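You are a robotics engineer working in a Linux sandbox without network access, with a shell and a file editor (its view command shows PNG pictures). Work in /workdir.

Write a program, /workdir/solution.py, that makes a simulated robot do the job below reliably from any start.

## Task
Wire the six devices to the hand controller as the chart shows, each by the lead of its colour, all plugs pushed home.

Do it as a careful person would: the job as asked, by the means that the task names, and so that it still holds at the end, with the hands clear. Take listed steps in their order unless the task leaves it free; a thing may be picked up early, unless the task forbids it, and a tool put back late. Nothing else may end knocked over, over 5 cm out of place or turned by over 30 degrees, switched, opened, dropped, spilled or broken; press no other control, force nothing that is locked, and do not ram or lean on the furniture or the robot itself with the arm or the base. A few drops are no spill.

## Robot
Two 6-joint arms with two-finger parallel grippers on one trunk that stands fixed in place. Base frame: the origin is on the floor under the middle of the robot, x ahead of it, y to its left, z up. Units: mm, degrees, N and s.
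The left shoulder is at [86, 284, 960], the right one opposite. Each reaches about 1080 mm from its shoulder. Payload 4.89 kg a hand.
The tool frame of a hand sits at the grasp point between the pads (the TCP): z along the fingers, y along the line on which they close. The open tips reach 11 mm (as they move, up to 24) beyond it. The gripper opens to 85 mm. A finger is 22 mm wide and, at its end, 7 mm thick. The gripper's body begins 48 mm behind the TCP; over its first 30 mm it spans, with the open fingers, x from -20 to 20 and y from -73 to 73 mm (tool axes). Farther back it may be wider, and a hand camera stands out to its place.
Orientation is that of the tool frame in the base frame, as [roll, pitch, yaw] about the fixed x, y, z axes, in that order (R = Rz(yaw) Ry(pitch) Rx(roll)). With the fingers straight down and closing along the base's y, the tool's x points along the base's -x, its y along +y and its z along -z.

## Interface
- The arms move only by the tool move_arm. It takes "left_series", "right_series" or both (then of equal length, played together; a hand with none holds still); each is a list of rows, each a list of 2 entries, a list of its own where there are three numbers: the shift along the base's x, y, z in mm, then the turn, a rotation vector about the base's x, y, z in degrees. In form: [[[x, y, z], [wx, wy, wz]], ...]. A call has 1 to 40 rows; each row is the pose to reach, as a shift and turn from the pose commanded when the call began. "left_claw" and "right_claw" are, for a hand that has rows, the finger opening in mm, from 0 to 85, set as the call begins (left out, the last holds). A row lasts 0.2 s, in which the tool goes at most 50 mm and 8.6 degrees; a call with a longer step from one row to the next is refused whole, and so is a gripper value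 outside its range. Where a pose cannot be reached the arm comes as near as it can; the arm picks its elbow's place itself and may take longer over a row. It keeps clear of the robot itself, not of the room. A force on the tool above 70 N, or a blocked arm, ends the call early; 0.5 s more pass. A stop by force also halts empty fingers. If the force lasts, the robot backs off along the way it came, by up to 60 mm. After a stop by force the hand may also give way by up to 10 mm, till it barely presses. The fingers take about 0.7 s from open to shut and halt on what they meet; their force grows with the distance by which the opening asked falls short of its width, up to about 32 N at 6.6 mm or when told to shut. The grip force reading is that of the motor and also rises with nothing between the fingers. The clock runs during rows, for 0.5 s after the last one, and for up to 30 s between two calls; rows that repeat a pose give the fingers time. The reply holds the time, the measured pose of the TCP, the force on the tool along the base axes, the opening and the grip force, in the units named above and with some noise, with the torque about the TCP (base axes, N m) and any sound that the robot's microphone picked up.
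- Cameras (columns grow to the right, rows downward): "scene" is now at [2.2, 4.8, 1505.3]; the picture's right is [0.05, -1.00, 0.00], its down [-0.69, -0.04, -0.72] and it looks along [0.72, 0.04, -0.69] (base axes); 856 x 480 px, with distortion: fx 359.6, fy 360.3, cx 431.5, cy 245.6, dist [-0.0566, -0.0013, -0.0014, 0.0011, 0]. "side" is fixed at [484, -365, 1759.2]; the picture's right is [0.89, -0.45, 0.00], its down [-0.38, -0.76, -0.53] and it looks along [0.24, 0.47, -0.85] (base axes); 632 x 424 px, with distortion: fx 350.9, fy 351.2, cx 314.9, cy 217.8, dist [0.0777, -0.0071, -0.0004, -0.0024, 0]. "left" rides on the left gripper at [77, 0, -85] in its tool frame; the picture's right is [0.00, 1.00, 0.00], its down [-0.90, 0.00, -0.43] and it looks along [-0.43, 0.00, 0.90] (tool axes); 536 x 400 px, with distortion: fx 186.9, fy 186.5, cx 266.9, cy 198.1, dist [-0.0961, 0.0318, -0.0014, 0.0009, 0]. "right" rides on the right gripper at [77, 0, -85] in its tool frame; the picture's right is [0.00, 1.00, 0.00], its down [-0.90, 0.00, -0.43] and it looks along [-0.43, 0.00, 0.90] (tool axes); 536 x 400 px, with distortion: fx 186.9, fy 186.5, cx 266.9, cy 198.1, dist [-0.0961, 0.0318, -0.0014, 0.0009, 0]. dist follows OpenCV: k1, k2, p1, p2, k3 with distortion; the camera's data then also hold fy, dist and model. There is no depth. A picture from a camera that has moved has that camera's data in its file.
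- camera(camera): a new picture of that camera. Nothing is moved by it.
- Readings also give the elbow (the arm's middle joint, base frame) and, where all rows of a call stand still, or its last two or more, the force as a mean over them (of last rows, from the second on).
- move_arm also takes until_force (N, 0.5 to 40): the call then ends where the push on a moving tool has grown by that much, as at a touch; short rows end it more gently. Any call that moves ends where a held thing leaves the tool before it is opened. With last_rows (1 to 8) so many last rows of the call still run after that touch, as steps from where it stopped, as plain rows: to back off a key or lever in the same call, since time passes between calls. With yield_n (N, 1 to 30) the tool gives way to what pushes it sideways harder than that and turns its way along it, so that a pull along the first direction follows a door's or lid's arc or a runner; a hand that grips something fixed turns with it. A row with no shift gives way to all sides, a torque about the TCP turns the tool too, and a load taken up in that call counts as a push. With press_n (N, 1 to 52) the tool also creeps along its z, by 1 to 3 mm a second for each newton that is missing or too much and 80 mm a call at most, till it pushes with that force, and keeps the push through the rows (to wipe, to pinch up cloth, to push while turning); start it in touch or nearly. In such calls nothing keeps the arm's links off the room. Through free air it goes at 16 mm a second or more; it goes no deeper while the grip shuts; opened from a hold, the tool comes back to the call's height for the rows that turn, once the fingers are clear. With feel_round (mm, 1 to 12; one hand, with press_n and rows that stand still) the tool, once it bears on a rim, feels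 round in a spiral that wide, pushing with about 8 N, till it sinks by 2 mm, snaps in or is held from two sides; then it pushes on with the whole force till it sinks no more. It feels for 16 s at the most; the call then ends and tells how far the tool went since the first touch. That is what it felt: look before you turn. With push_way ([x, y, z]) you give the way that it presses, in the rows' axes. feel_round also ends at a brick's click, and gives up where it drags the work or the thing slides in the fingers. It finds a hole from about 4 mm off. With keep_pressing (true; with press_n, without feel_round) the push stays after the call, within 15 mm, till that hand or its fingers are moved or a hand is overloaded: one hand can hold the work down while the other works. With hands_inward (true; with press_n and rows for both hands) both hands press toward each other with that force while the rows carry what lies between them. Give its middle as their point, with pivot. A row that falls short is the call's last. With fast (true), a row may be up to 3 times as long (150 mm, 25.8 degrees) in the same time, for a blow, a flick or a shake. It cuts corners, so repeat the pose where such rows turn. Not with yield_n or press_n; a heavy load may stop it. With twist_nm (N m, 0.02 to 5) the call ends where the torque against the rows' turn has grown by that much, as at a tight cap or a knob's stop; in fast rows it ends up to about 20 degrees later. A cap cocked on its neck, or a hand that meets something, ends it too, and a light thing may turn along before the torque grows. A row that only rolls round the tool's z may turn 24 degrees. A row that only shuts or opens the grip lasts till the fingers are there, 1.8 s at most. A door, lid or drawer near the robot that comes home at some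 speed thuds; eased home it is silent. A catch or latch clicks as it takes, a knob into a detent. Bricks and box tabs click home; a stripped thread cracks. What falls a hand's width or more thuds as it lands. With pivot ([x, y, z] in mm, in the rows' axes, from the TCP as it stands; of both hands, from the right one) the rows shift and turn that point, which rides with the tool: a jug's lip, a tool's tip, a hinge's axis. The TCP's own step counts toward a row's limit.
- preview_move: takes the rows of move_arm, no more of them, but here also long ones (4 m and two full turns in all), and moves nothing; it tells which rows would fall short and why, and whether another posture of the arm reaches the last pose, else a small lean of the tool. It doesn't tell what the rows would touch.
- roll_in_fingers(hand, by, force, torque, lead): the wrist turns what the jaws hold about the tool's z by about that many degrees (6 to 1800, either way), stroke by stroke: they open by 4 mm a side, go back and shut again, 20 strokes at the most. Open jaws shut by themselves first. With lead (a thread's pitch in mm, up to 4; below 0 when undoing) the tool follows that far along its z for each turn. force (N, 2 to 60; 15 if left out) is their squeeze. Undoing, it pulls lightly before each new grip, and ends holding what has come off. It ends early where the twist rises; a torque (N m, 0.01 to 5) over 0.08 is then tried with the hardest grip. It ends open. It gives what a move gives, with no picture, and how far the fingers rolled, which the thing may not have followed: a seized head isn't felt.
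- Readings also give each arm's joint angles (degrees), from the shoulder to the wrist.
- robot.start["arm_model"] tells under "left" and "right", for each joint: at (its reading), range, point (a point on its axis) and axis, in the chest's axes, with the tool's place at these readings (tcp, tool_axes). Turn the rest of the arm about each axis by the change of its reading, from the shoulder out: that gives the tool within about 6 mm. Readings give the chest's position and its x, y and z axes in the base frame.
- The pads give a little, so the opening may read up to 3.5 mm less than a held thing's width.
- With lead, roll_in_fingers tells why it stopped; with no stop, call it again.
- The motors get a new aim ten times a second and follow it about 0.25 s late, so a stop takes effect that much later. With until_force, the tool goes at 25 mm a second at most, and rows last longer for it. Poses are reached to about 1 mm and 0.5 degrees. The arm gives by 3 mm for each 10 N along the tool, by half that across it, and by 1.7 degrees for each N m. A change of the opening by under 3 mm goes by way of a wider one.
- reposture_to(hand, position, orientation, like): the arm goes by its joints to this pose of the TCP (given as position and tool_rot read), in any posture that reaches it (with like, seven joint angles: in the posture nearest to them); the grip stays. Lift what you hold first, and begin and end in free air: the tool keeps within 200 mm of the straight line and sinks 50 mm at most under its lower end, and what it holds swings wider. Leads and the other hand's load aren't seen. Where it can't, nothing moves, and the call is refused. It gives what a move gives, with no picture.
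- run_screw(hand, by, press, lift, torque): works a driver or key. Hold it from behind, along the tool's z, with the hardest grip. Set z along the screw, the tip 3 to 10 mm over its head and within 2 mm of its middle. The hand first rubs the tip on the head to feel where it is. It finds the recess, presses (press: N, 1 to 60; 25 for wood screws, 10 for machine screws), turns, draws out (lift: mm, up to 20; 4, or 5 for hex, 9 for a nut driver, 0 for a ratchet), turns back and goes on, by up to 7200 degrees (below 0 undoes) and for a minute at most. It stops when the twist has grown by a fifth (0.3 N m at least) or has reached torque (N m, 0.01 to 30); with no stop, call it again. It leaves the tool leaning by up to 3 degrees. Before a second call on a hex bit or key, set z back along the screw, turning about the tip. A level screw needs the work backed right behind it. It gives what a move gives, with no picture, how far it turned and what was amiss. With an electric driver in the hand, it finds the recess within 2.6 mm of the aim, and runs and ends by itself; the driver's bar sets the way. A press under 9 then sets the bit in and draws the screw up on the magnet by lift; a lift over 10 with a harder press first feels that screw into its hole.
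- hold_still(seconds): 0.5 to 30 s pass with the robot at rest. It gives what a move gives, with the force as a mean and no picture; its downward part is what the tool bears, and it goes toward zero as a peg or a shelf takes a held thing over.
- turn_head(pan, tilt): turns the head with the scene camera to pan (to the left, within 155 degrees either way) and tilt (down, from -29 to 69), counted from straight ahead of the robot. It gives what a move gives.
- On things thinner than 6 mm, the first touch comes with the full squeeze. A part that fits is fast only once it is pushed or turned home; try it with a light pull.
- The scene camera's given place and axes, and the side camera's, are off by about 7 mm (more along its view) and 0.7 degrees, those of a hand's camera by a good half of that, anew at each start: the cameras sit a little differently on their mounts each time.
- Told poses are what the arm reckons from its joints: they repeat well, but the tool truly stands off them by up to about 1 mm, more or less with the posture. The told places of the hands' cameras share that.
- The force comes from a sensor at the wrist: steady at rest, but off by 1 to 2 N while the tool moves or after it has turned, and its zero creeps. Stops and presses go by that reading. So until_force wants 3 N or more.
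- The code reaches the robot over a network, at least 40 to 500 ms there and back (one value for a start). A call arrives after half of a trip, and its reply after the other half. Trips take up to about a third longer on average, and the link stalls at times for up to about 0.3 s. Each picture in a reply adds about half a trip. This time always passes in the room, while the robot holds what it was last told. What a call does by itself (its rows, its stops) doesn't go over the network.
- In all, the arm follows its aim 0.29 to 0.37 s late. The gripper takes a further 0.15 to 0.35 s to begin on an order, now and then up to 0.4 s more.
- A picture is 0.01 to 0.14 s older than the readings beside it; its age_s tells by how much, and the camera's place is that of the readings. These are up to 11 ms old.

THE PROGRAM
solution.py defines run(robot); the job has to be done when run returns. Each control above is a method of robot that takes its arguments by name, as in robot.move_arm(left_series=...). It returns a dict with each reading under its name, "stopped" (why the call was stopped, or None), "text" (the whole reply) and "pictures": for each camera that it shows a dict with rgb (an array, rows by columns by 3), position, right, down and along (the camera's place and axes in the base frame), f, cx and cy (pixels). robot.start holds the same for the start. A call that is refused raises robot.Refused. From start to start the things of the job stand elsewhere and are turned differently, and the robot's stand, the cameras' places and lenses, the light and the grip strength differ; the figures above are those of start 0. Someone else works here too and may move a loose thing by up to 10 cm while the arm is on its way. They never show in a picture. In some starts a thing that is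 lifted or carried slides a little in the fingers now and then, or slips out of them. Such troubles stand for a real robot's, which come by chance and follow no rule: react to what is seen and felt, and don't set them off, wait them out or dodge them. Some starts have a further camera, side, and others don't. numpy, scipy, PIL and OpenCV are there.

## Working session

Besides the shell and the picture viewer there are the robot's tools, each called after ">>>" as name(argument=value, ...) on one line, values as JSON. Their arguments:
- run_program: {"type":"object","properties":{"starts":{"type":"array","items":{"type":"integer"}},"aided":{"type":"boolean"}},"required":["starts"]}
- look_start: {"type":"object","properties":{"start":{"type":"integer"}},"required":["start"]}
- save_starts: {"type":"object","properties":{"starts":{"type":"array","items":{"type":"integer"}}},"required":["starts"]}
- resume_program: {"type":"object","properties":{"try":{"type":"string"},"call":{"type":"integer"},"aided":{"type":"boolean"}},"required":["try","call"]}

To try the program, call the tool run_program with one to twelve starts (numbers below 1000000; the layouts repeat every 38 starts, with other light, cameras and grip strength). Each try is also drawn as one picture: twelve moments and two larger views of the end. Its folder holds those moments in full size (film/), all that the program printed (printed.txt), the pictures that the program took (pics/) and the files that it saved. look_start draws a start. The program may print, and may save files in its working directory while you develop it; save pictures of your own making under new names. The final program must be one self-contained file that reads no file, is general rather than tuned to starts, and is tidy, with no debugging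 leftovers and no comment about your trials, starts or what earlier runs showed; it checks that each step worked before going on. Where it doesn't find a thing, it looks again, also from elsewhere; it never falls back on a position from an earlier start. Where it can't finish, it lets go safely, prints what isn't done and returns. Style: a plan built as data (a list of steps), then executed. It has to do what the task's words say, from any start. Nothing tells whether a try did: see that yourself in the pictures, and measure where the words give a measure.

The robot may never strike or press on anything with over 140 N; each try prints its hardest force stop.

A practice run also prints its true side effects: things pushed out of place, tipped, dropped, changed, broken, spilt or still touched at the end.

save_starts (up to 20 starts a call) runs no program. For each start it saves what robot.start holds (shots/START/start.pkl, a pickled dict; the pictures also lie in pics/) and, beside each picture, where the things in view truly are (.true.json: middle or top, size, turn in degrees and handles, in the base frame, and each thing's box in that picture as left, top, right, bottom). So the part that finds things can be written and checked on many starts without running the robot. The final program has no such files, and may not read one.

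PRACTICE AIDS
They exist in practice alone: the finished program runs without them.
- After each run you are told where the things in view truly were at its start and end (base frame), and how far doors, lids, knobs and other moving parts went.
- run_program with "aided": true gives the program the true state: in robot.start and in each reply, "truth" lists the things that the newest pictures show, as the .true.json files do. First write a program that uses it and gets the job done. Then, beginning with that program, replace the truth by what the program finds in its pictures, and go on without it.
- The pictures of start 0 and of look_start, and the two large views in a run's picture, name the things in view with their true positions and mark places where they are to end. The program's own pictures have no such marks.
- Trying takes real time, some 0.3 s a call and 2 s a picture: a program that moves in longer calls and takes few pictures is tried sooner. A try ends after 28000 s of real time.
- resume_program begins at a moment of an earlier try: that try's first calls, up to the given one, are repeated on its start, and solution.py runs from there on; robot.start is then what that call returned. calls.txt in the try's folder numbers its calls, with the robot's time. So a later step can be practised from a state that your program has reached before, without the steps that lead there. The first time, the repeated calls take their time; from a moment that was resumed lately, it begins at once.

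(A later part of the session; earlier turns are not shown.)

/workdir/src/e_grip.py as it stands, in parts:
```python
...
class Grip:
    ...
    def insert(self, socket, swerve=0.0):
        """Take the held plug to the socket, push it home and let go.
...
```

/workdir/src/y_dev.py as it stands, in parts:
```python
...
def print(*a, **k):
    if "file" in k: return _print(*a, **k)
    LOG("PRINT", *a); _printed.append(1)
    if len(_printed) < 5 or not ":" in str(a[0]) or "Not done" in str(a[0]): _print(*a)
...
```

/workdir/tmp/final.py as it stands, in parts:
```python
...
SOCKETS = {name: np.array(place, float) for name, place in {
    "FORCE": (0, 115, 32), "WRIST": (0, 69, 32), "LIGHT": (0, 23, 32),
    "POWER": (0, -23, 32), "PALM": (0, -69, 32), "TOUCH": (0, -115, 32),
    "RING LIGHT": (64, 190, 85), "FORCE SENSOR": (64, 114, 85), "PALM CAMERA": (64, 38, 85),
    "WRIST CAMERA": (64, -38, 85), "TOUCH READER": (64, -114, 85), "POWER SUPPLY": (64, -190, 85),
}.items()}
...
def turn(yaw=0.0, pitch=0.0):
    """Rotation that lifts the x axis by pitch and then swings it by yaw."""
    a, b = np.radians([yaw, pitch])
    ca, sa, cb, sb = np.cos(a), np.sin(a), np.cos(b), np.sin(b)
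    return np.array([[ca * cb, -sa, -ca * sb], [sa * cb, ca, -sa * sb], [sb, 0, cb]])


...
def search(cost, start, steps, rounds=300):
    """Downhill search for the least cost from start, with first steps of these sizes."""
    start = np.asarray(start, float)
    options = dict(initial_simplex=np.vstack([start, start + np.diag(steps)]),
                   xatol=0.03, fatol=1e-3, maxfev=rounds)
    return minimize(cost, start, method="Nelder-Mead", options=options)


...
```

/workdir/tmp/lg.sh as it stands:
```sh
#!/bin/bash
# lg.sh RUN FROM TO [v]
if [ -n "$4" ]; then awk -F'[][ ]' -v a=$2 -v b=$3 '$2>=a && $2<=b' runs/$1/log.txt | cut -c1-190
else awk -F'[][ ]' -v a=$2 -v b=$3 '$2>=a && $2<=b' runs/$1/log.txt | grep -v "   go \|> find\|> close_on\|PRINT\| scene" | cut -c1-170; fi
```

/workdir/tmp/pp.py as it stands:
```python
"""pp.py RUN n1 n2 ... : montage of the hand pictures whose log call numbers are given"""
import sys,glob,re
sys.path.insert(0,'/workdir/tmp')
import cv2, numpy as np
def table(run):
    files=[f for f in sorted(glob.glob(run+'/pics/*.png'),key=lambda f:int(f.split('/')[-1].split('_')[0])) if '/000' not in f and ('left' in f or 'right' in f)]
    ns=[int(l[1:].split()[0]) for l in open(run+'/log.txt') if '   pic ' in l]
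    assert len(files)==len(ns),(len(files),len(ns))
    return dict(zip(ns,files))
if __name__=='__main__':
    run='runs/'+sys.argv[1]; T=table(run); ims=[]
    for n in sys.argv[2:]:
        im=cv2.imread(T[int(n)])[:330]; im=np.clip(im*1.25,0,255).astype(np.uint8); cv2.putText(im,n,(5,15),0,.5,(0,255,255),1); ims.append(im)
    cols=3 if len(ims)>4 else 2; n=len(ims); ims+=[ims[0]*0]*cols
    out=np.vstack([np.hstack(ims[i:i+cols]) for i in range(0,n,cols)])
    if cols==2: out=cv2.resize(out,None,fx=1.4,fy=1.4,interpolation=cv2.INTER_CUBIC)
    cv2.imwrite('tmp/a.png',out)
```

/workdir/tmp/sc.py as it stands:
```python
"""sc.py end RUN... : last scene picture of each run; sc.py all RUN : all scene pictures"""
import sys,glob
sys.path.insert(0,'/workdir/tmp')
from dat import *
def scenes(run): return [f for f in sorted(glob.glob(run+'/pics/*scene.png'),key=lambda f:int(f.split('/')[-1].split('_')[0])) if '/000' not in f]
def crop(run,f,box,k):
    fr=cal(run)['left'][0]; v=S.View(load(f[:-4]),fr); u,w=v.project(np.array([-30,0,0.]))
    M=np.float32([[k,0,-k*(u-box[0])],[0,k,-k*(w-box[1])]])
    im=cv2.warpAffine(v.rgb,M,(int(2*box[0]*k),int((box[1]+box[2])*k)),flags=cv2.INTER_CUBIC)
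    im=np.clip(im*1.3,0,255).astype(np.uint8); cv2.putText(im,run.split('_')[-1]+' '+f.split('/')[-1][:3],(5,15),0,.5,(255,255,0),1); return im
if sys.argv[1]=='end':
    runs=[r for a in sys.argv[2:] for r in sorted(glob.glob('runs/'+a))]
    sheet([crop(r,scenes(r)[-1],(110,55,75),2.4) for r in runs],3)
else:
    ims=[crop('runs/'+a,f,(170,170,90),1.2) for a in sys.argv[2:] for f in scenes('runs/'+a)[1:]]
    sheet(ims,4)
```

```bash
cd /workdir && python tmp/sc.py end '016_*'; for r in runs/016_*; do grep -H "!!\|> drag\|> unplug\|> tip_over\|> put_down\|pop\|Trace" $r/log.txt | sed 's/runs.016_//; s/.log.txt//' | cut -c1-130 | head -12; done
```

```text
start10:[085 165] > unplug  TOUCH
start10:[090 178]    go r <[-45.5, -115.0, 31.7] y-0 l20> F [0.1, 0.1, -1.0] w 12.1 {}  heard: pop
start10:[091 179] > put_down  <right l20 c1.5> TOUCH
start10:[134 304] > put_down  <left l20 c1.5 rev> TOUCH READER
start10:[157 373] !! insert the plug did not go home in TOUCH READER
start10:[157 373] > put_down  <left l20 c1.5> TOUCH READER
start10:[172 400] !! close_on the grip on the green plug reads 0.0 mm
start10:[181 414] !! close_on the grip on the green plug reads 0.0 mm
start10:[196 437] > drag  <green [-88.1, 128.3, 6.0] y47 s0.88>
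start10:[202 453] !! drag the grip on the green cable reads 0.0 mm
start10:[217 476] > unplug  TOUCH
start10:[222 488]    go r <[-46.3, -115.0, 31.4] y-0 l20> F [0.2, -0.1, -0.2] w 12.1 {}  heard: pop
start12:[161 426] > put_down  <right l20 c4.5 rev> RING LIGHT
start12:[283 769] > unplug  PALM
start12:[288 784]    go r <[-45.3, -68.7, 32.6] y-0 l21> F [-0.0, 0.7, -0.4] w 16.7 {}  heard: pop
start12:[289 786] > put_down  <right l20 c1.5> PALM
start12:[322 883] !! examine the white plug is not where it was seen
start12:[344 925] !! examine the white plug is not where it was seen
start12:[363 960] > drag  <white [-66.9, 292.8, 5.5] y-32 s0.83>
start12:[396 1030] > tip_over <left l20 c1.5 EDGE> 0
start12:[429 1099] > tip_over <left l20 c1.5 EDGE> 1
start12:[462 1168] > tip_over <left l20 c1.5 EDGE> 2
start12:[495 1239] > tip_over <left l20 c1.5 EDGE> 3
start12:[528 1308] > tip_over <left l20 c1.5 EDGE> 4
start13:[079 163] !! close_on something is in the way of the fingers at the green plug
start13:[089 185] !! close_on something is in the way of the fingers at the green plug
start13:[105 213] > drag  <green [-77.1, 211.1, 6.0] y82 s0.89>
start13:[194 458] !! insert the plug did not go home in LIGHT
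start13:[194 458] > put_down  <right l20 c4.5> LIGHT
start13:[276 682] > put_down  <right l20 c4.5 rev> POWER SUPPLY
start17:[167 427] !! insert the plug did not go home in RING LIGHT
start17:[167 427] > put_down  <right l20 c1.5> RING LIGHT
start17:[190 491] !! insert the plug did not go home in RING LIGHT
start17:[190 491] > put_down  <left l20 c1.5> RING LIGHT
start17:[205 517] !! close_on the grip on the yellow plug reads 16.8 mm
start17:[317 814] !! close_on the grip on the white plug reads 2.5 mm
start18:[087 219] !! insert the plug did not go home in TOUCH READER
start18:[087 219] > put_down  <right l20 c1.5> TOUCH READER
start21:[160 435] > put_down  <right l20 c4.5 rev> RING LIGHT
start21:[182 509] !! insert the plug did not go home in RING LIGHT
start21:[182 509] > put_down  <right l20 c4.5> RING LIGHT
start21:[199 542] !! advance the yellow plug can't be gripped as it lies
start21:[209 559] !! advance the yellow plug can't be gripped as it lies
start21:[226 598] > drag  <yellow [-91.4, 13.4, 6.0] y169 s0.77>
start21:[228 602] !! drag neither the yellow plug nor its cable can be gripped
start21:[245 643] > unplug  LIGHT
start21:[251 663]    go l <[-45.5, 22.6, 31.7] y-0 l20> F [0.5, -0.3, -0.3] w 12.1 {}  heard: pop
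start21:[252 665] > put_down  <left l20 c1.5> LIGHT
start21:[299 830] !! insert the plug did not go home in LIGHT
start21:[299 830] > put_down  <right l20 c1.5> LIGHT
start6:[266 727] > unplug  PALM
start6:[271 742]    go r <[-45.6, -69.2, 31.3] y-0 l21> F [0.6, 0.3, -0.3] w 16.7 {}  heard: pop
start6:[272 743] > put_down  <right l20 c1.5> PALM
start6:[277 782] !! hoist the right hand was stopped: it fell short of its aim
start6:[290 817] !! close_on the grip on the white plug reads 0.0 mm
start6:[309 854] > drag  <white [253.8, 231.0, 5.5] y-5 s0.88>
start6:[312 862] !! drag neither the white plug nor its cable can be gripped
start6:[330 896] > drag  <white [211.0, 296.9, 5.5] y86 s0.56>
start6:[333 904] !! drag neither the white plug nor its cable can be gripped
start6:[351 937] > drag  <white [210.7, 297.1, 5.5] y86 s0.57>
start6:[354 945] !! drag neither the white plug nor its cable can be gripped
start6:[372 979] > drag  <white [254.1, 230.8, 5.5] y-1 s0.88>
start7:[118 297] > put_down  <left l20 c1.5 rev> FORCE SENSOR
start7:[213 564] > put_down  <right l20 c4.5 rev> POWER SUPPLY
```

```bash
cd /workdir && cat > tmp/land.py <<'EOF'
import sys,glob,re,numpy as np
P=r'<(\w+) (\[.*?\]) y(-?\d+) s([\d.]+)>'
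rows=[]
for run in sorted(r for a in sys.argv[1:] for r in glob.glob('runs/'+a)):
    L=open(run+'/log.txt').read().split('\n'); pair={}; held=None; st={}; done=set()
    for i,l in enumerate(L):
        if '> find' in l: c=l.split()[-1]; n0=i
        if '< find' in l:
            f=[(m[0],np.array(eval(m[1])),float(m[2]),float(m[3])) for m in re.findall(P,l)]
            if isinstance(st.get(c),tuple) and c not in done:
                done.add(c); rows.append((c,st[c][0],run[5:],st[c][1],'->',[(p[1][:2].round().astype(int).tolist(),int(p[2])) for p in f]))
            pair[c]=f
        elif '> close_on' in l: m=re.search(P,l); held=(m[1],np.array(eval(m[2])),float(m[3]))
        elif '> hoist' in l and held[0] not in st:
            o=max(pair[held[0]],key=lambda p:np.linalg.norm(p[1]-held[1])); a=np.radians(held[2]); d=o[1]-held[1]; lat=-d[0]*np.sin(a)+d[1]*np.cos(a)
            st[held[0]]=('inner' if lat*held[1][1]>0 else 'outer',(*held[1][:2].round().astype(int).tolist(),int(held[2])))
for r in sorted(rows): print(*r)
EOF
python tmp/land.py '016_*' | sed 's/016_start//'
```

```text
black inner 11 (74, -316, 5) -> [([-81, -203], -65)]
black inner 13 (83, -299, 1) -> [([-96, -212], -65)]
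black inner 15 (57, -300, 10) -> [([-106, -187], -70)]
black inner 17 (-50, -221, -23) -> [([-133, -183], -80)]
black inner 18 (32, -292, 6) -> [([-108, -197], -62)]
black inner 4 (-77, -209, -17) -> [([-91, -198], -59)]
black inner 6 (118, -317, 0) -> [([-106, -195], -70)]
black inner 7 (59, -315, 9) -> [([-105, -175], -66)]
black outer 12 (149, -336, -15) -> [([-147, -264], -87)]
black outer 21 (30, -294, -13) -> [([-157, -264], -96)]
black outer 9 (122, -324, -5) -> [([-173, -260], -94)]
blue inner 10 (-26, 279, 16) -> [([-84, 373], 70)]
blue inner 11 (117, 312, 27) -> [([-85, 380], 70)]
blue inner 12 (-19, 310, -30) -> [([-78, 395], 74)]
blue inner 13 (-47, 205, 25) -> [([-77, 377], 68)]
blue inner 18 (32, 267, 17) -> [([-78, 385], 71)]
blue inner 21 (-36, 246, 39) -> [([-84, 385], 74)]
blue inner 4 (-42, 307, -26) -> [([-83, 387], 73)]
blue inner 6 (-1, 296, -22) -> [([-84, 388], 74)]
blue inner 7 (-60, 273, -15) -> [([-72, 396], 137)]
blue inner 9 (-56, 302, 0) -> [([-87, 384], 73)]
blue outer 15 (137, 338, 14) -> [([-98, 402], 102)]
blue outer 17 (111, 349, 17) -> [([-97, 402], 105)]
green inner 10 (105, 385, -16) -> []
green inner 11 (-25, 358, 10) -> [([-74, 166], 74)]
green inner 12 (13, 363, 4) -> [([-76, 164], 74)]
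green inner 13 (67, 389, 1) -> [([-78, 213], 79)]
green inner 15 (-6, 354, 16) -> [([-75, 166], 74)]
green inner 17 (-68, 362, -11) -> [([-68, 167], 72)]
green inner 18 (-70, 380, -6) -> [([-73, 214], 98)]
green inner 21 (126, 390, -6) -> [([-90, 227], 80)]
green inner 6 (-26, 371, -19) -> [([-74, 164], 73)]
green inner 7 (-20, 347, 4) -> [([-73, 165], 73)]
green inner 9 (1, 404, 4) -> [([-76, 165], 74)]
green outer 4 (192, 307, -4) -> [([-85, 206], 109)]
red inner 10 (100, -414, -39) -> [([-70, -305], -70)]
red inner 11 (-89, -427, 2) -> [([-91, -241], -67)]
red inner 12 (9, -483, 26) -> [([-75, -298], -73)]
red inner 13 (-33, -454, 18) -> [([-62, -352], -134)]
red inner 15 (-109, -432, -2) -> [([-78, -346], -80)]
red inner 17 (60, -430, -19) -> [([-72, -297], -74)]
red inner 18 (5, -462, -17) -> [([-86, -325], -80)]
red inner 21 (-28, -456, -14) -> [([-75, -300], -76)]
red inner 4 (170, -432, -11) -> [([-69, -301], -75)]
red inner 6 (-2, -441, -10) -> [([-88, -245], -67)]
red inner 7 (-25, -426, -28) -> [([-66, -338], -134)]
red inner 9 (81, -441, 12) -> [([-81, -321], -77)]
white inner 11 (-70, 434, 25) -> [([-124, 220], 86)]
white inner 12 (-18, 429, 25) -> []
white inner 13 (-42, 473, -12) -> [([-163, 196], 85)]
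white inner 15 (54, 483, -35) -> [([-97, 206], 69)]
white inner 17 (-101, 448, -33) -> [([-101, 194], 73)]
white inner 18 (156, 361, 17) -> [([-134, 212], 86)]
white inner 21 (-70, 440, 21) -> [([-160, 209], 80)]
white inner 4 (-9, 428, -7) -> [([-110, 214], 75)]
white inner 6 (-45, 446, -15) -> []
white inner 7 (-4, 437, 12) -> [([-115, 215], 75)]
white inner 9 (-86, 446, 2) -> [([-120, 203], 76)]
yellow inner 10 (170, -306, -18) -> [([-51, -286], -141)]
yellow inner 11 (137, -398, 32) -> [([-63, -256], -71)]
yellow inner 12 (-42, -359, 21) -> [([-63, -295], -132)]
yellow inner 13 (-53, -361, 6) -> [([-70, -210], 34), ([-76, -496], -60)]
yellow inner 15 (95, -374, 0) -> [([-68, -253], -73)]
yellow inner 18 (87, -380, -2) -> [([-83, -222], -67)]
yellow inner 4 (-29, -375, 30) -> [([-63, -263], -71)]
yellow inner 6 (8, -367, 29) -> [([-70, -252], -72)]
yellow inner 7 (34, -380, 18) -> [([-67, -249], -81)]
yellow inner 9 (14, -364, 16) -> [([-80, -287], -76)]
yellow outer 17 (93, -332, -27) -> [([-85, -283], -124)]
yellow outer 21 (142, -338, -33) -> [([-65, -292], -138)]
```

```bash
cd /workdir && tmp/lg.sh 016_start10 50 92 | grep -v "pic .*w 8[45]" | cut -c1-140; python tmp/pp.py 016_start10 $(grep "   pic" runs/016_start10/log.txt | awk -F'[][ ]' '$2>=50 && $2<=84{print $2+0}' | head -6)
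```

```text
[050 78] == fill TOUCH 0
[053 86]       true green [105.1, 385.2, 5.7] -16.0
[053 86] < find [<green [105.0, 385.3, 6.0] y-15 s0.91>, <green [166.8, 403.4, 6.0] y-15 s0.88>]
[053 86] > examine <left l20 c1.5> <green [105.0, 385.3, 6.0] y-15 s0.91>
[055 89]    pic left <[104.3, 386.0, 64.5] y-15 l20> w 26.4
[055 89]       true green [105.1, 385.2, 5.7] -16.0
[055 89] < examine [<green [104.8, 385.3, 6.0] y-16 s1.05>, ]
[058 95] < close_on <left l20 c1.5>
[058 95] > hoist <left l20 c1.5> <green [-15.0, -115.0, 32.0] y0 s0.00> [-85.0, 160.0, 0.0]
[062 125] > insert <left l20 c1.5> TOUCH 0
[069 141] < is_fast True
[071 144] == fill TOUCH READER 0
[076 150]       true blue [-28.4, 277.3, 6.7] 15.0
[085 165] < find []
[085 165] > unplug  TOUCH
[085 165] > grip_seated  TOUCH
[089 175] < close_on <right l20 c1.5>
[089 175] < grip_seated <right l20 c1.5>
[089 175] > draw_out <right l20 c1.5> TOUCH
[091 179] < unplug <right l20 c1.5>
[091 179] > put_down  <right l20 c1.5> TOUCH
[091 179] < best_spot <green [-70.0, -90.0, 6.0] y-35 s0.00>
[091 179] > hoist <right l20 c1.5> <green [-70.0, -90.0, 6.0] y-35 s0.00> [-85.0, 185.0, 0.0]
```

View /workdir/tmp/a.png

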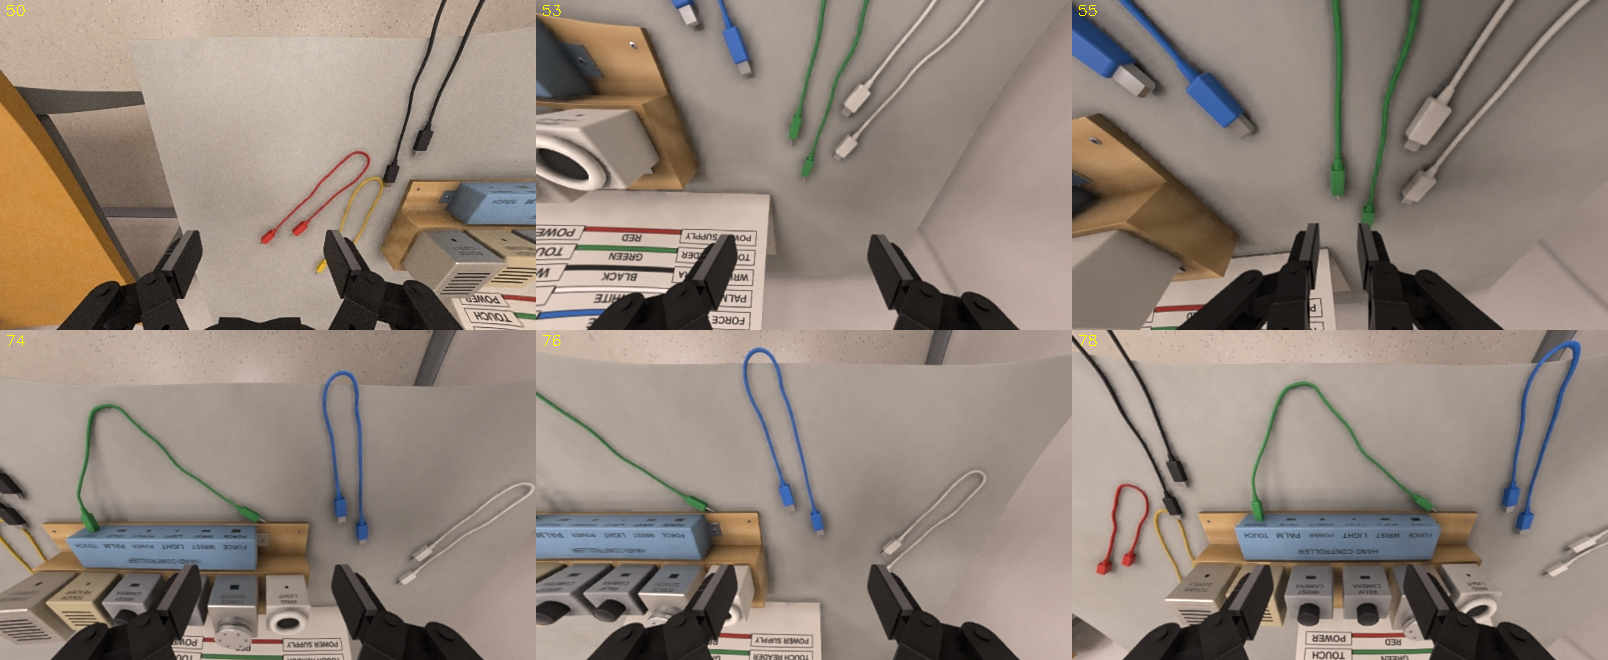

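```bash
cd /workdir && tmp/lg.sh 016_start10 92 300 | grep "< find\|!!\|> lay\|> hoist\|> insert\|> drag\|> unplug\|< examine\|fill" | cut -c1-135 | head -60; python tmp/sc.py all 016_start10
```

```text
[095 209] > lay <right l20 c1.5> <green [-70.0, -90.0, 6.0] y-35 s0.00>
[101 218] == fill TOUCH READER 1
[104 222] < find [<green [-161.6, 125.1, 6.0] y117 s0.91>, <green [-71.4, -89.1, 6.0] y-73 s0.87>]
[108 233] < examine [<green [-161.8, 123.7, 6.0] y118 s1.04>, ]
[111 239] > hoist <left l20 c1.5> <green [-15.0, -115.0, 32.0] y0 s0.00> [-85.0, 160.0, 0.0]
[116 272] > insert <left l20 c1.5> TOUCH 0
[126 290] == fill TOUCH READER 2
[129 294] < find [<green [-110.6, 175.1, 6.0] y126 s0.90>]
[131 298] < examine [<green [-109.7, 173.6, 6.0] y126 s1.03>, ]
[134 304] > lay <left l20 c1.5 rev> <green [-85.0, 135.0, 6.0] y75 s0.00>
[141 318] == fill TOUCH READER 3
[144 324] < find [<green [-85.9, 150.2, 6.0] y118 s0.90>]
[147 331] < examine [<green [-86.5, 149.4, 6.0] y117 s1.01>, ]
[150 337] > insert <left l20 c1.5> TOUCH READER 0
[157 373] !! insert the plug did not go home in TOUCH READER
[157 373] > lay <left l20 c1.5> <green [-85.0, 135.0, 6.0] y75 s0.00>
[164 384] == fill TOUCH READER 4
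[167 390] < find [<green [-96.1, 132.6, 6.0] y46 s0.88>]
[169 394] < examine [<green [-96.5, 132.1, 6.0] y47 s1.06>, ]
[172 400] !! close_on the grip on the green plug reads 0.0 mm
[173 400] == fill TOUCH READER 5
[176 405] < find [<green [-91.6, 129.9, 6.0] y48 s0.89>]
[178 408] < examine [<green [-92.1, 129.6, 6.0] y48 s1.06>, ]
[181 414] !! close_on the grip on the green plug reads 0.0 mm
[182 414] == fill TOUCH READER 6
[196 437] < find [<green [-88.1, 128.3, 6.0] y47 s0.88>]
[196 437] > drag  <green [-88.1, 128.3, 6.0] y47 s0.88>
[202 453] !! drag the grip on the green cable reads 0.0 mm
[203 453] == fill TOUCH READER 7
[217 476] < find [<green [-87.1, 130.6, 6.0] y48 s0.86>]
[217 476] > unplug  TOUCH
[223 490] > hoist <right l20 c1.5> <green [-70.0, 180.0, 6.0] y-35 s0.00> [-85.0, 455.0, 0.0]
[228 526] > lay <right l20 c1.5> <green [-70.0, 180.0, 6.0] y-35 s0.00>
[234 535] == fill TOUCH READER 8
[253 566] < find [<green [-78.0, 191.0, 6.0] y-39 s0.86>]
[256 573] < examine [<green [-78.3, 185.0, 6.0] y-19 s0.95>, ]
[259 580] > hoist <left l20 c1.5> <green [-15.0, -115.0, 32.0] y0 s0.00> [-85.0, 160.0, 0.0]
[263 608] > insert <left l20 c1.5> TOUCH 0
[269 630] !! insert the plug did not go home in TOUCH
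[270 632] > hoist <left l20 c1.5> <green [-70.0, 195.0, 6.0] y-35 s0.00> [-85.0, 470.0, 0.0]
[275 663] > lay <left l20 c1.5> <green [-70.0, 195.0, 6.0] y-35 s0.00>
[281 672] == fill TOUCH READER 9
[284 676] < find [<green [-83.6, 527.0, 6.0] y106 s0.79>, <green [-74.7, 192.1, 6.0] y-24 s0.79>]
[286 682] < examine [<green [-86.4, 526.2, 6.0] y96 s0.93>, ]
[289 688] > hoist <left l20 c1.5> <green [-15.0, -115.0, 32.0] y0 s0.00> [-85.0, 160.0, 0.0]
[294 721] > insert <left l20 c1.5> TOUCH 0
[300 743] !! insert the plug did not go home in TOUCH
```

View /workdir/tmp/a.png

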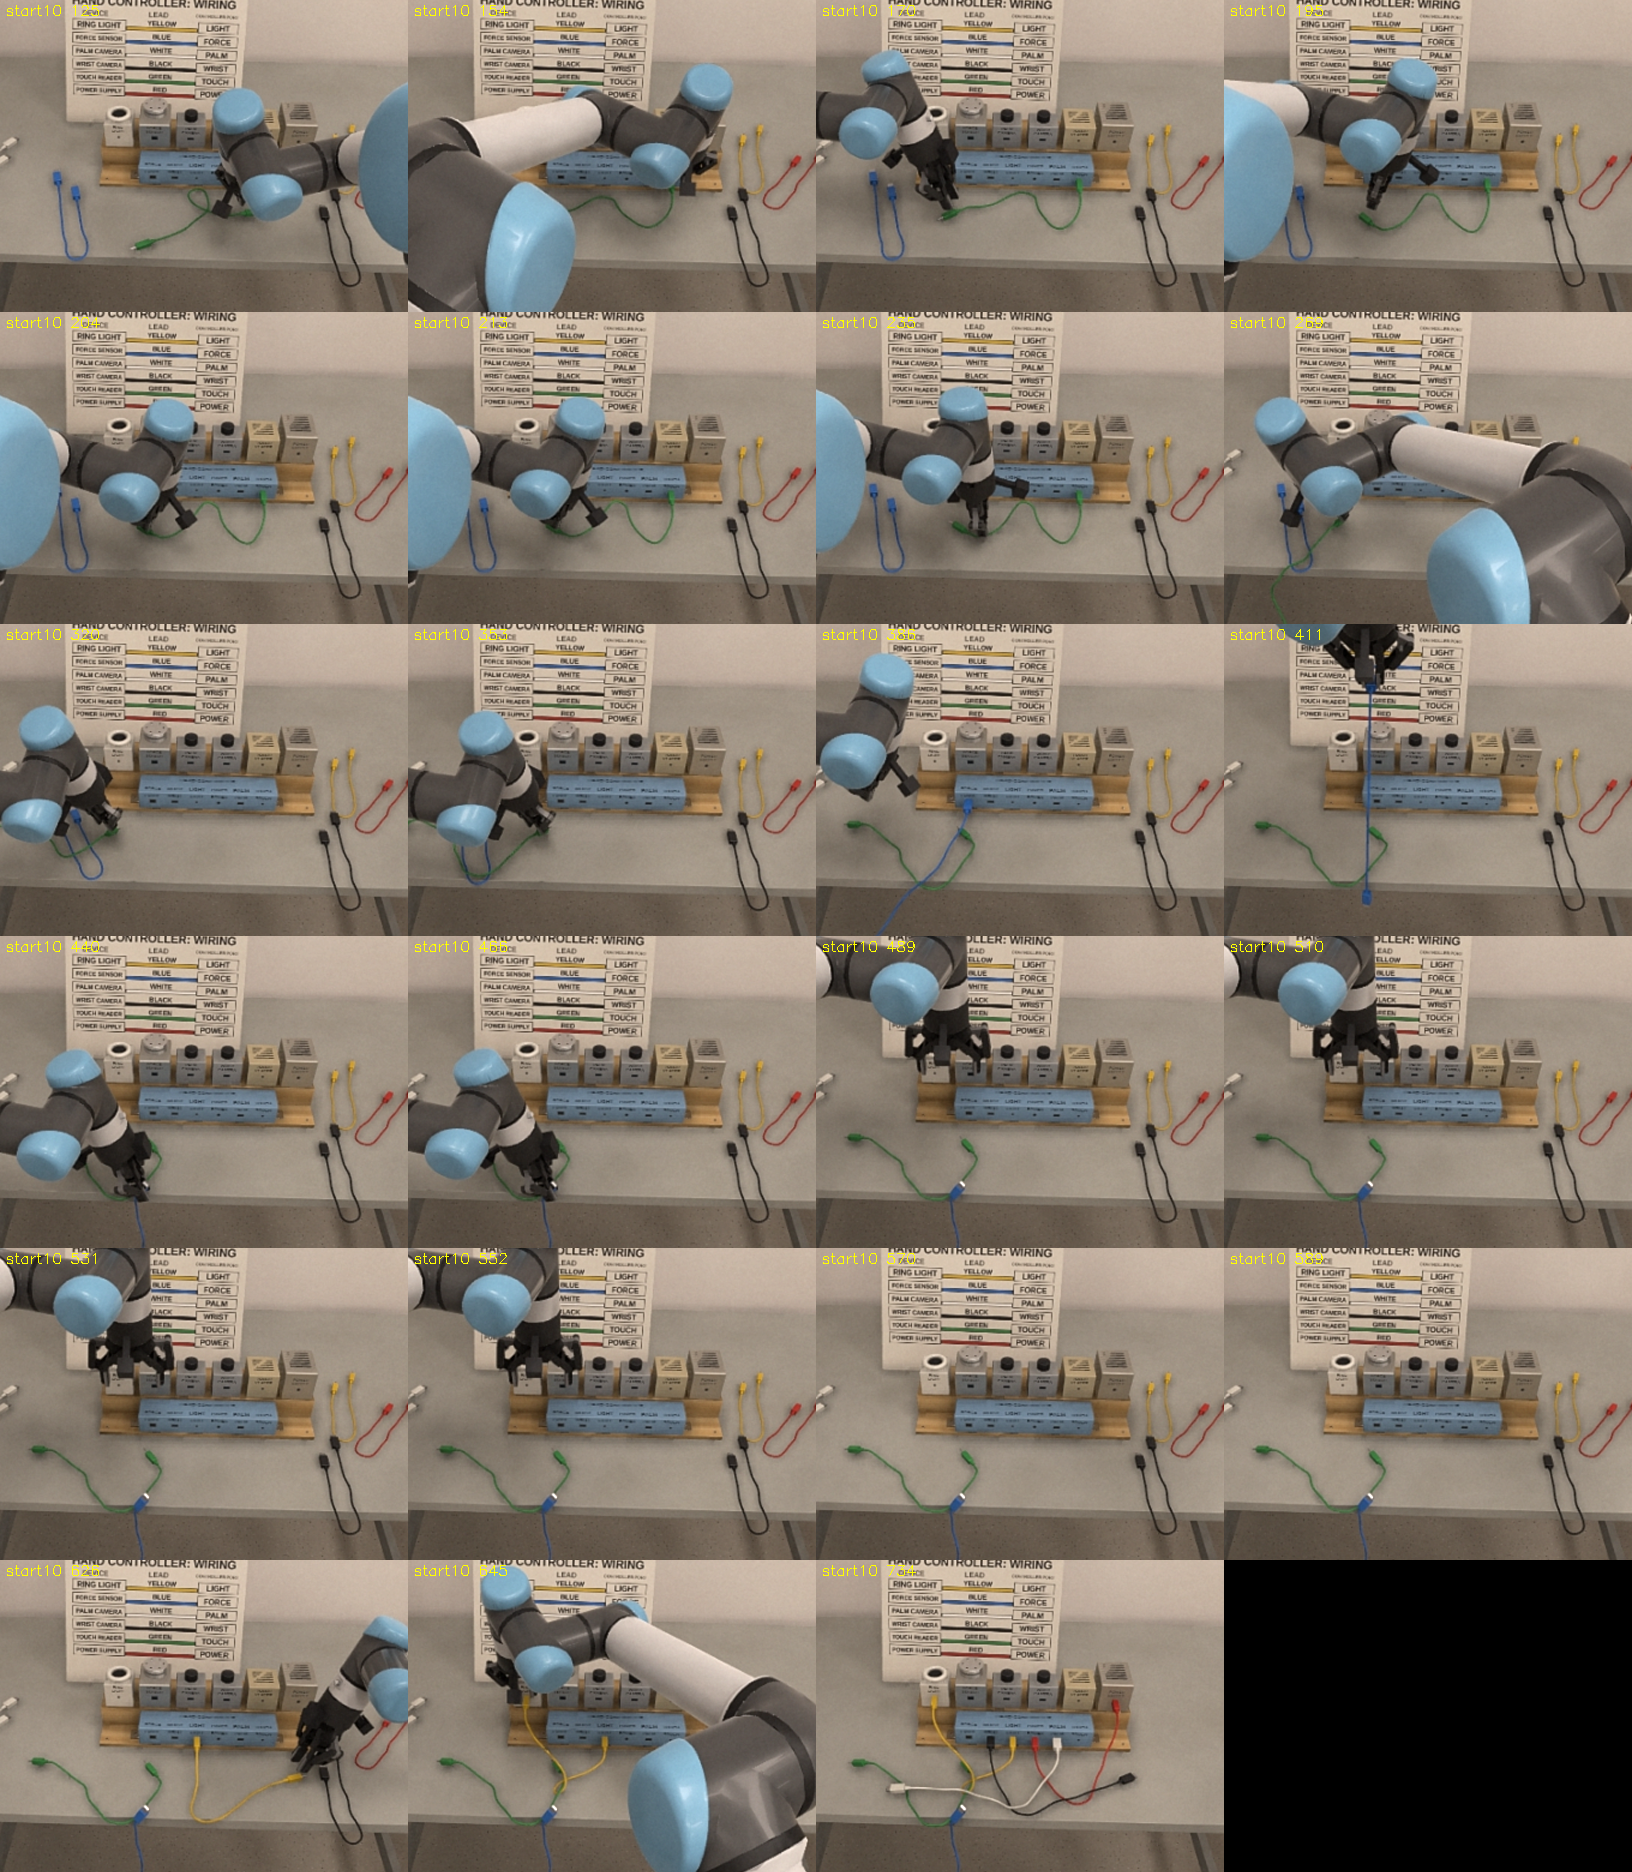

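```bash
cd /workdir && cat > tmp/ins.py <<'EOF'
import sys,glob,re,numpy as np
sys.path.insert(0,'/workdir'); import solution as S
tot=0
for run in sorted(r for a in sys.argv[1:] for r in glob.glob('runs/'+a)):
    L=open(run+'/log.txt').read().split('\n'); tz=None
    for i,l in enumerate(L):
        if '> examine' in l:
            c=re.search(r'<(\w+) \[',l)[1]; tr=[x for x in L[i:i+8] if 'true '+c in x]; ex=[x for x in L[i:i+9] if '< examine' in x]
            tz=None
            if tr and ex:
                t=np.array(eval(re.search(r'\[[-\d., ]+\]',tr[0][12:])[0])); m=re.search(r'<\w+ (\[.*?\]) y(-?\d+)',ex[0]); e=np.array(eval(m[1])); d=S.turn(float(m[2])).T@(t-e); tz='dx%.1f dz%.1f'%(d[0],d[2]+.6)
        if '> insert' in l:
            tot+=1; sock=re.search(r'> ([A-Z ]+) -?\d',l[15:])[1]; home=S.SOCKETS[sock][0]-16; out=[]
            for x in L[i+1:i+14]:
                if '== fill' in x or 'draw_out' in x or 'is_fast' in x or '!!' in x: res=x.split('] ')[1][:24]; break
                m=re.search(r'go . <\[(.*?)\] y(-?\d+) l(\d+).*?> F (\[.*?\])',x)
                if m and ('17}' in x or 'feel' in x): p=eval(m[1]); out.append('%s x%+.1f y%+.1f z%+.1f l%s %s'%('feel' if 'feel' in x else 'push',p[0]-home,p[1]-S.SOCKETS[sock][1],p[2]-S.SOCKETS[sock][2],m[3],'SNAP'*('snap' in x)))
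            if not(out and 'SNAP' in out[0] and 'True' in res): print(run[5:].replace('start',''),l.split()[0][1:],sock,re.search(r'c[\d.]+',l)[0],tz,'|',' | '.join(out),'|',res)
print(tot)
EOF
python tmp/ins.py '014_*' '016_*'; grep -h "70\|force" runs/016_start17/calls.txt | head -5; tmp/lg.sh 016_start10 168 173 v
```

```text
014_0 102 FORCE c1.5 dx1.0 dz0.3 | push x-12.6 y-1.4 z-2.5 l20  | feel x+0.3 y+0.6 z-1.6 l18 SNAP | < is_fast True
014_0 223 WRIST c1.5 dx0.7 dz-1.7 | push x-10.5 y-1.8 z-0.1 l19  | feel x-1.7 y+1.2 z+0.7 l17 SNAP | < is_fast True
014_0 246 PALM c1.5 dx0.9 dz-0.2 | push x-8.0 y-1.3 z-0.1 l20  | feel x+0.6 y+0.8 z+0.4 l19 SNAP | < is_fast True
014_0 264 PALM CAMERA c1.5 dx1.5 dz-0.2 | push x-9.2 y-0.4 z-1.0 l20  | feel x-0.7 y+0.6 z+2.2 l17 SNAP | < is_fast True
014_2 079 TOUCH READER c1.5 dx2.4 dz0.2 | push x-14.8 y-0.9 z-1.1 l20  | feel x-1.8 y+1.3 z-0.3 l18 SNAP | < is_fast True
014_2 119 FORCE SENSOR c1.5 dx1.4 dz0.2 | push x-14.6 y-1.5 z-1.7 l20  | feel x-1.9 y+0.6 z-0.6 l18 SNAP | < is_fast True
014_2 199 POWER SUPPLY c1.5 None | push x-7.3 y-2.3 z-1.6 l20  | feel x+1.8 y+0.9 z-1.0 l18 SNAP | < is_fast True
014_2 273 PALM CAMERA c1.5 dx-2.7 dz1.7 | push x+1.3 y+0.5 z+0.3 l20  | feel x+2.0 y+0.8 z+2.0 l15 SNAP | < is_fast True
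014_3 260 PALM CAMERA c1.5 dx0.3 dz2.0 | push x-10.6 y-0.4 z-0.6 l19  | feel x-2.8 y-0.6 z+5.7 l14 SNAP | < is_fast True
014_34 118 FORCE SENSOR c1.5 dx-1.8 dz4.1 | push x-8.7 y+0.3 z-1.5 l20  | feel x-2.5 y-1.0 z-1.6 l18  | > draw_out <left l20 c1.
014_34 194 RING LIGHT c4.5 dx-0.8 dz2.1 | push x-5.8 y-0.2 z+2.5 l20  | feel x-5.1 y-1.6 z+3.6 l13  | > draw_out <left l20 c4.
014_5 201 POWER SUPPLY c1.5 None | push x-11.4 y+2.5 z-1.2 l20  | feel x-2.6 y-0.3 z-0.4 l19 SNAP | < is_fast True
014_8 079 TOUCH READER c1.5 dx1.6 dz1.4 | push x+5.2 y-0.1 z-0.5 l19  | feel x+4.6 y+0.3 z+0.6 l15  | > draw_out <left l20 c1.
016_10 150 TOUCH READER c1.5 dx1.6 dz2.3 | push x-6.4 y+0.0 z+1.7 l21  | > draw_out <left l20 c1.
016_10 263 TOUCH c1.5 dx-1.2 dz6.3 | push x-7.1 y-4.5 z+7.0 l13  | feel x-2.8 y-0.9 z+12.7 l10  | > draw_out <left l20 c1.
016_10 294 TOUCH c1.5 dx0.4 dz4.3 | push x-13.5 y-0.4 z-1.5 l20  | feel x-9.0 y+0.2 z+4.7 l18  | > draw_out <left l20 c1.
016_10 341 FORCE SENSOR c4.5 dx1.3 dz1.3 |  | !! insert the left hand 
016_12 120 FORCE SENSOR c1.5 dx-2.7 dz4.0 | push x-8.1 y+0.3 z-2.7 l20  | feel x+4.4 y-0.8 z-3.7 l13 SNAP | < is_fast True
016_12 579 WRIST CAMERA c1.5 dx1.7 dz-0.9 | push x-9.2 y+0.8 z-0.1 l20  | feel x-0.7 y-0.1 z+4.5 l17 SNAP | < is_fast True
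016_13 147 FORCE c1.5 dx0.2 dz-0.3 | push x-13.1 y-1.7 z-2.9 l20  | feel x-0.4 y+0.1 z-1.4 l18 SNAP | < is_fast True
016_13 188 LIGHT c4.5 dx0.4 dz-0.5 | push x-12.2 y+0.0 z+3.2 l20  | feel x-2.7 y+0.6 z+5.6 l15  | > draw_out <right l20 c4
016_13 218 LIGHT c1.5 dx-0.3 dz1.5 | push x-1.4 y+0.7 z-2.2 l20  | feel x-0.9 y+0.5 z-1.8 l19 SNAP | < is_fast True
016_13 314 WRIST c1.5 dx0.6 dz-1.0 | push x-8.6 y-1.8 z-0.8 l20  | feel x+0.3 y+0.5 z+0.6 l17 SNAP | < is_fast True
016_15 223 WRIST c1.5 dx1.2 dz-1.3 | push x-8.7 y+2.4 z-0.9 l20  | feel x-0.1 y-0.4 z-0.1 l19 SNAP | < is_fast True
016_15 246 PALM c1.5 dx-0.5 dz-0.7 | push x-8.8 y+1.1 z+0.2 l20  | feel x+0.3 y-0.5 z+2.3 l18 SNAP | < is_fast True
016_17 101 FORCE c1.5 dx1.3 dz0.1 | push x-11.7 y+1.2 z-2.3 l20  | feel x+1.1 y-0.5 z-0.9 l18 SNAP | < is_fast True
016_17 160 RING LIGHT c1.5 dx2.1 dz0.5 | push x-5.3 y+0.3 z+1.3 l20  | feel x-4.6 y-0.8 z+4.3 l12  | > draw_out <right l20 c1
016_17 183 RING LIGHT c1.5 dx2.4 dz3.1 | push x-3.6 y-0.6 z+0.0 l20  | feel x-3.2 y-0.7 z+3.3 l12  | > draw_out <left l20 c1.
016_18 080 TOUCH READER c1.5 dx-1.4 dz2.0 | push x+5.8 y-0.3 z-0.6 l19  | feel x+6.0 y-0.5 z+0.6 l15  | > draw_out <right l20 c1
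016_18 145 FORCE SENSOR c1.5 dx0.1 dz0.2 | push x-11.3 y+0.9 z-2.3 l20  | feel x+1.5 y-1.3 z-0.7 l18 SNAP | < is_fast True
016_18 247 WRIST c1.5 dx1.3 dz-0.5 | push x-9.6 y+1.7 z-0.6 l20  | feel x-1.0 y-0.6 z+1.4 l18 SNAP | < is_fast True
016_21 175 RING LIGHT c4.5 dx2.9 dz2.7 | push x-1.8 y-0.1 z+2.4 l20  | > draw_out <right l20 c4
016_21 293 LIGHT c1.5 dx3.6 dz0.7 | push x-4.6 y+0.4 z-0.6 l20  | feel x-4.1 y+0.1 z+1.1 l16  | > draw_out <right l20 c1
016_21 339 LIGHT c4.5 dx1.8 dz3.7 | push x-9.9 y-0.1 z+1.6 l19  | feel x+3.9 y+0.6 z-1.2 l15 SNAP | < is_fast True
016_4 119 FORCE SENSOR c1.5 dx0.1 dz0.4 | push x-11.0 y+1.0 z-1.3 l20  | feel x+1.9 y-0.9 z+0.1 l16 SNAP | < is_fast True
016_4 223 WRIST c1.5 dx1.3 dz-0.2 | push x-10.2 y+1.6 z-0.5 l20  | feel x-1.1 y-0.6 z+1.7 l19 SNAP | < is_fast True
016_9 101 FORCE c1.5 dx0.9 dz0.8 | push x-12.1 y-1.2 z-1.6 l20  | feel x+0.8 y+0.7 z-1.6 l19 SNAP | < is_fast True
016_9 244 PALM c1.5 dx1.1 dz0.3 | push x-9.1 y-1.3 z-1.0 l20  | feel x-0.1 y+0.8 z+0.0 l18 SNAP | < is_fast True
222
70 151.2 s move_arm
115 270.3 s move_arm
116 270.5 s camera
151 370.4 s move_arm
170 433.6 s move_arm
[168 394]    go l <[-93.1, 125.4, 73.1] y48 l13> F [0.6, -0.5, -1.0] w 26.4 {'claw': 26} 
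[169 394]    pic left <[-93.1, 125.4, 73.1] y48 l13> w 26.4
[169 394]       true green [-93.1, 135.4, 5.7] -157.0
[169 394] < examine [<green [-96.5, 132.1, 6.0] y47 s1.06>, ]
[169 394] > close_on <left l20 c1.5> <green [-96.5, 132.1, 6.0] y47 s1.06>
[171 398]    go l <[-93.5, 125.3, 13.6] y49 l13> F [-0.1, -0.2, 0.6] w 26.4 {'until_force': 7} 
[172 400]    go l <[-93.6, 125.0, 14.2] y49 l13> F [-0.1, -0.4, 2.0] w 0.0 {'claw': 0} 
[172 400] !! close_on the grip on the green plug reads 0.0 mm
[172 400] scene
[173 400] PRINT the green lead to TOUCH READER: the grip on the green plug reads 0.0 mm
[173 400] > let_go 
[173 400] == fill TOUCH READER 5
[173 400] > find  green
```

```bash
cd /workdir && ls && ls src tmp && wc -l src/*.py && cat build.sh
```

```text
build.sh
log.txt
old
pics
runs
shots
solution.py
src
start0
tmp
src:
a_model.py
b_view.py
c_sight.py
d_arm.py
e_grip.py
f_job.py
y_dev.py
z_base.py
z_exp.py

tmp:
a.png
b.png
ba.py
ba0.pkl
cal.py
cl.py
cl2.py
cross.py
cross2.py
dat.py
edge.py
ev.py
ev2.py
ev2.txt
ev2b.txt
explore_head.py
final.py
frames.pkl
geo.py
ins.py
land.py
lay.py
lg.sh
m0.png
m12.png
m18.png
m24.png
m30.png
m36.png
m6.png
mock.py
mont.py
pl.py
pp.py
pq.py
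reach.py
reach2.py
rect.py
rigs.pkl
rigstat.py
sc.py
  122 src/a_model.py
  139 src/b_view.py
  254 src/c_sight.py
  187 src/d_arm.py
  161 src/e_grip.py
  378 src/f_job.py
   93 src/y_dev.py
   12 src/z_base.py
   30 src/z_exp.py
 1376 total
#!/bin/bash
cd /workdir
cat src/a_model.py src/b_view.py src/c_sight.py src/d_arm.py src/e_grip.py src/f_job.py > solution.py
[ "$1" = final ] || cat src/y_dev.py $1 >> solution.py
python -c "import solution" && wc -l solution.py; rm -f log.txt
```

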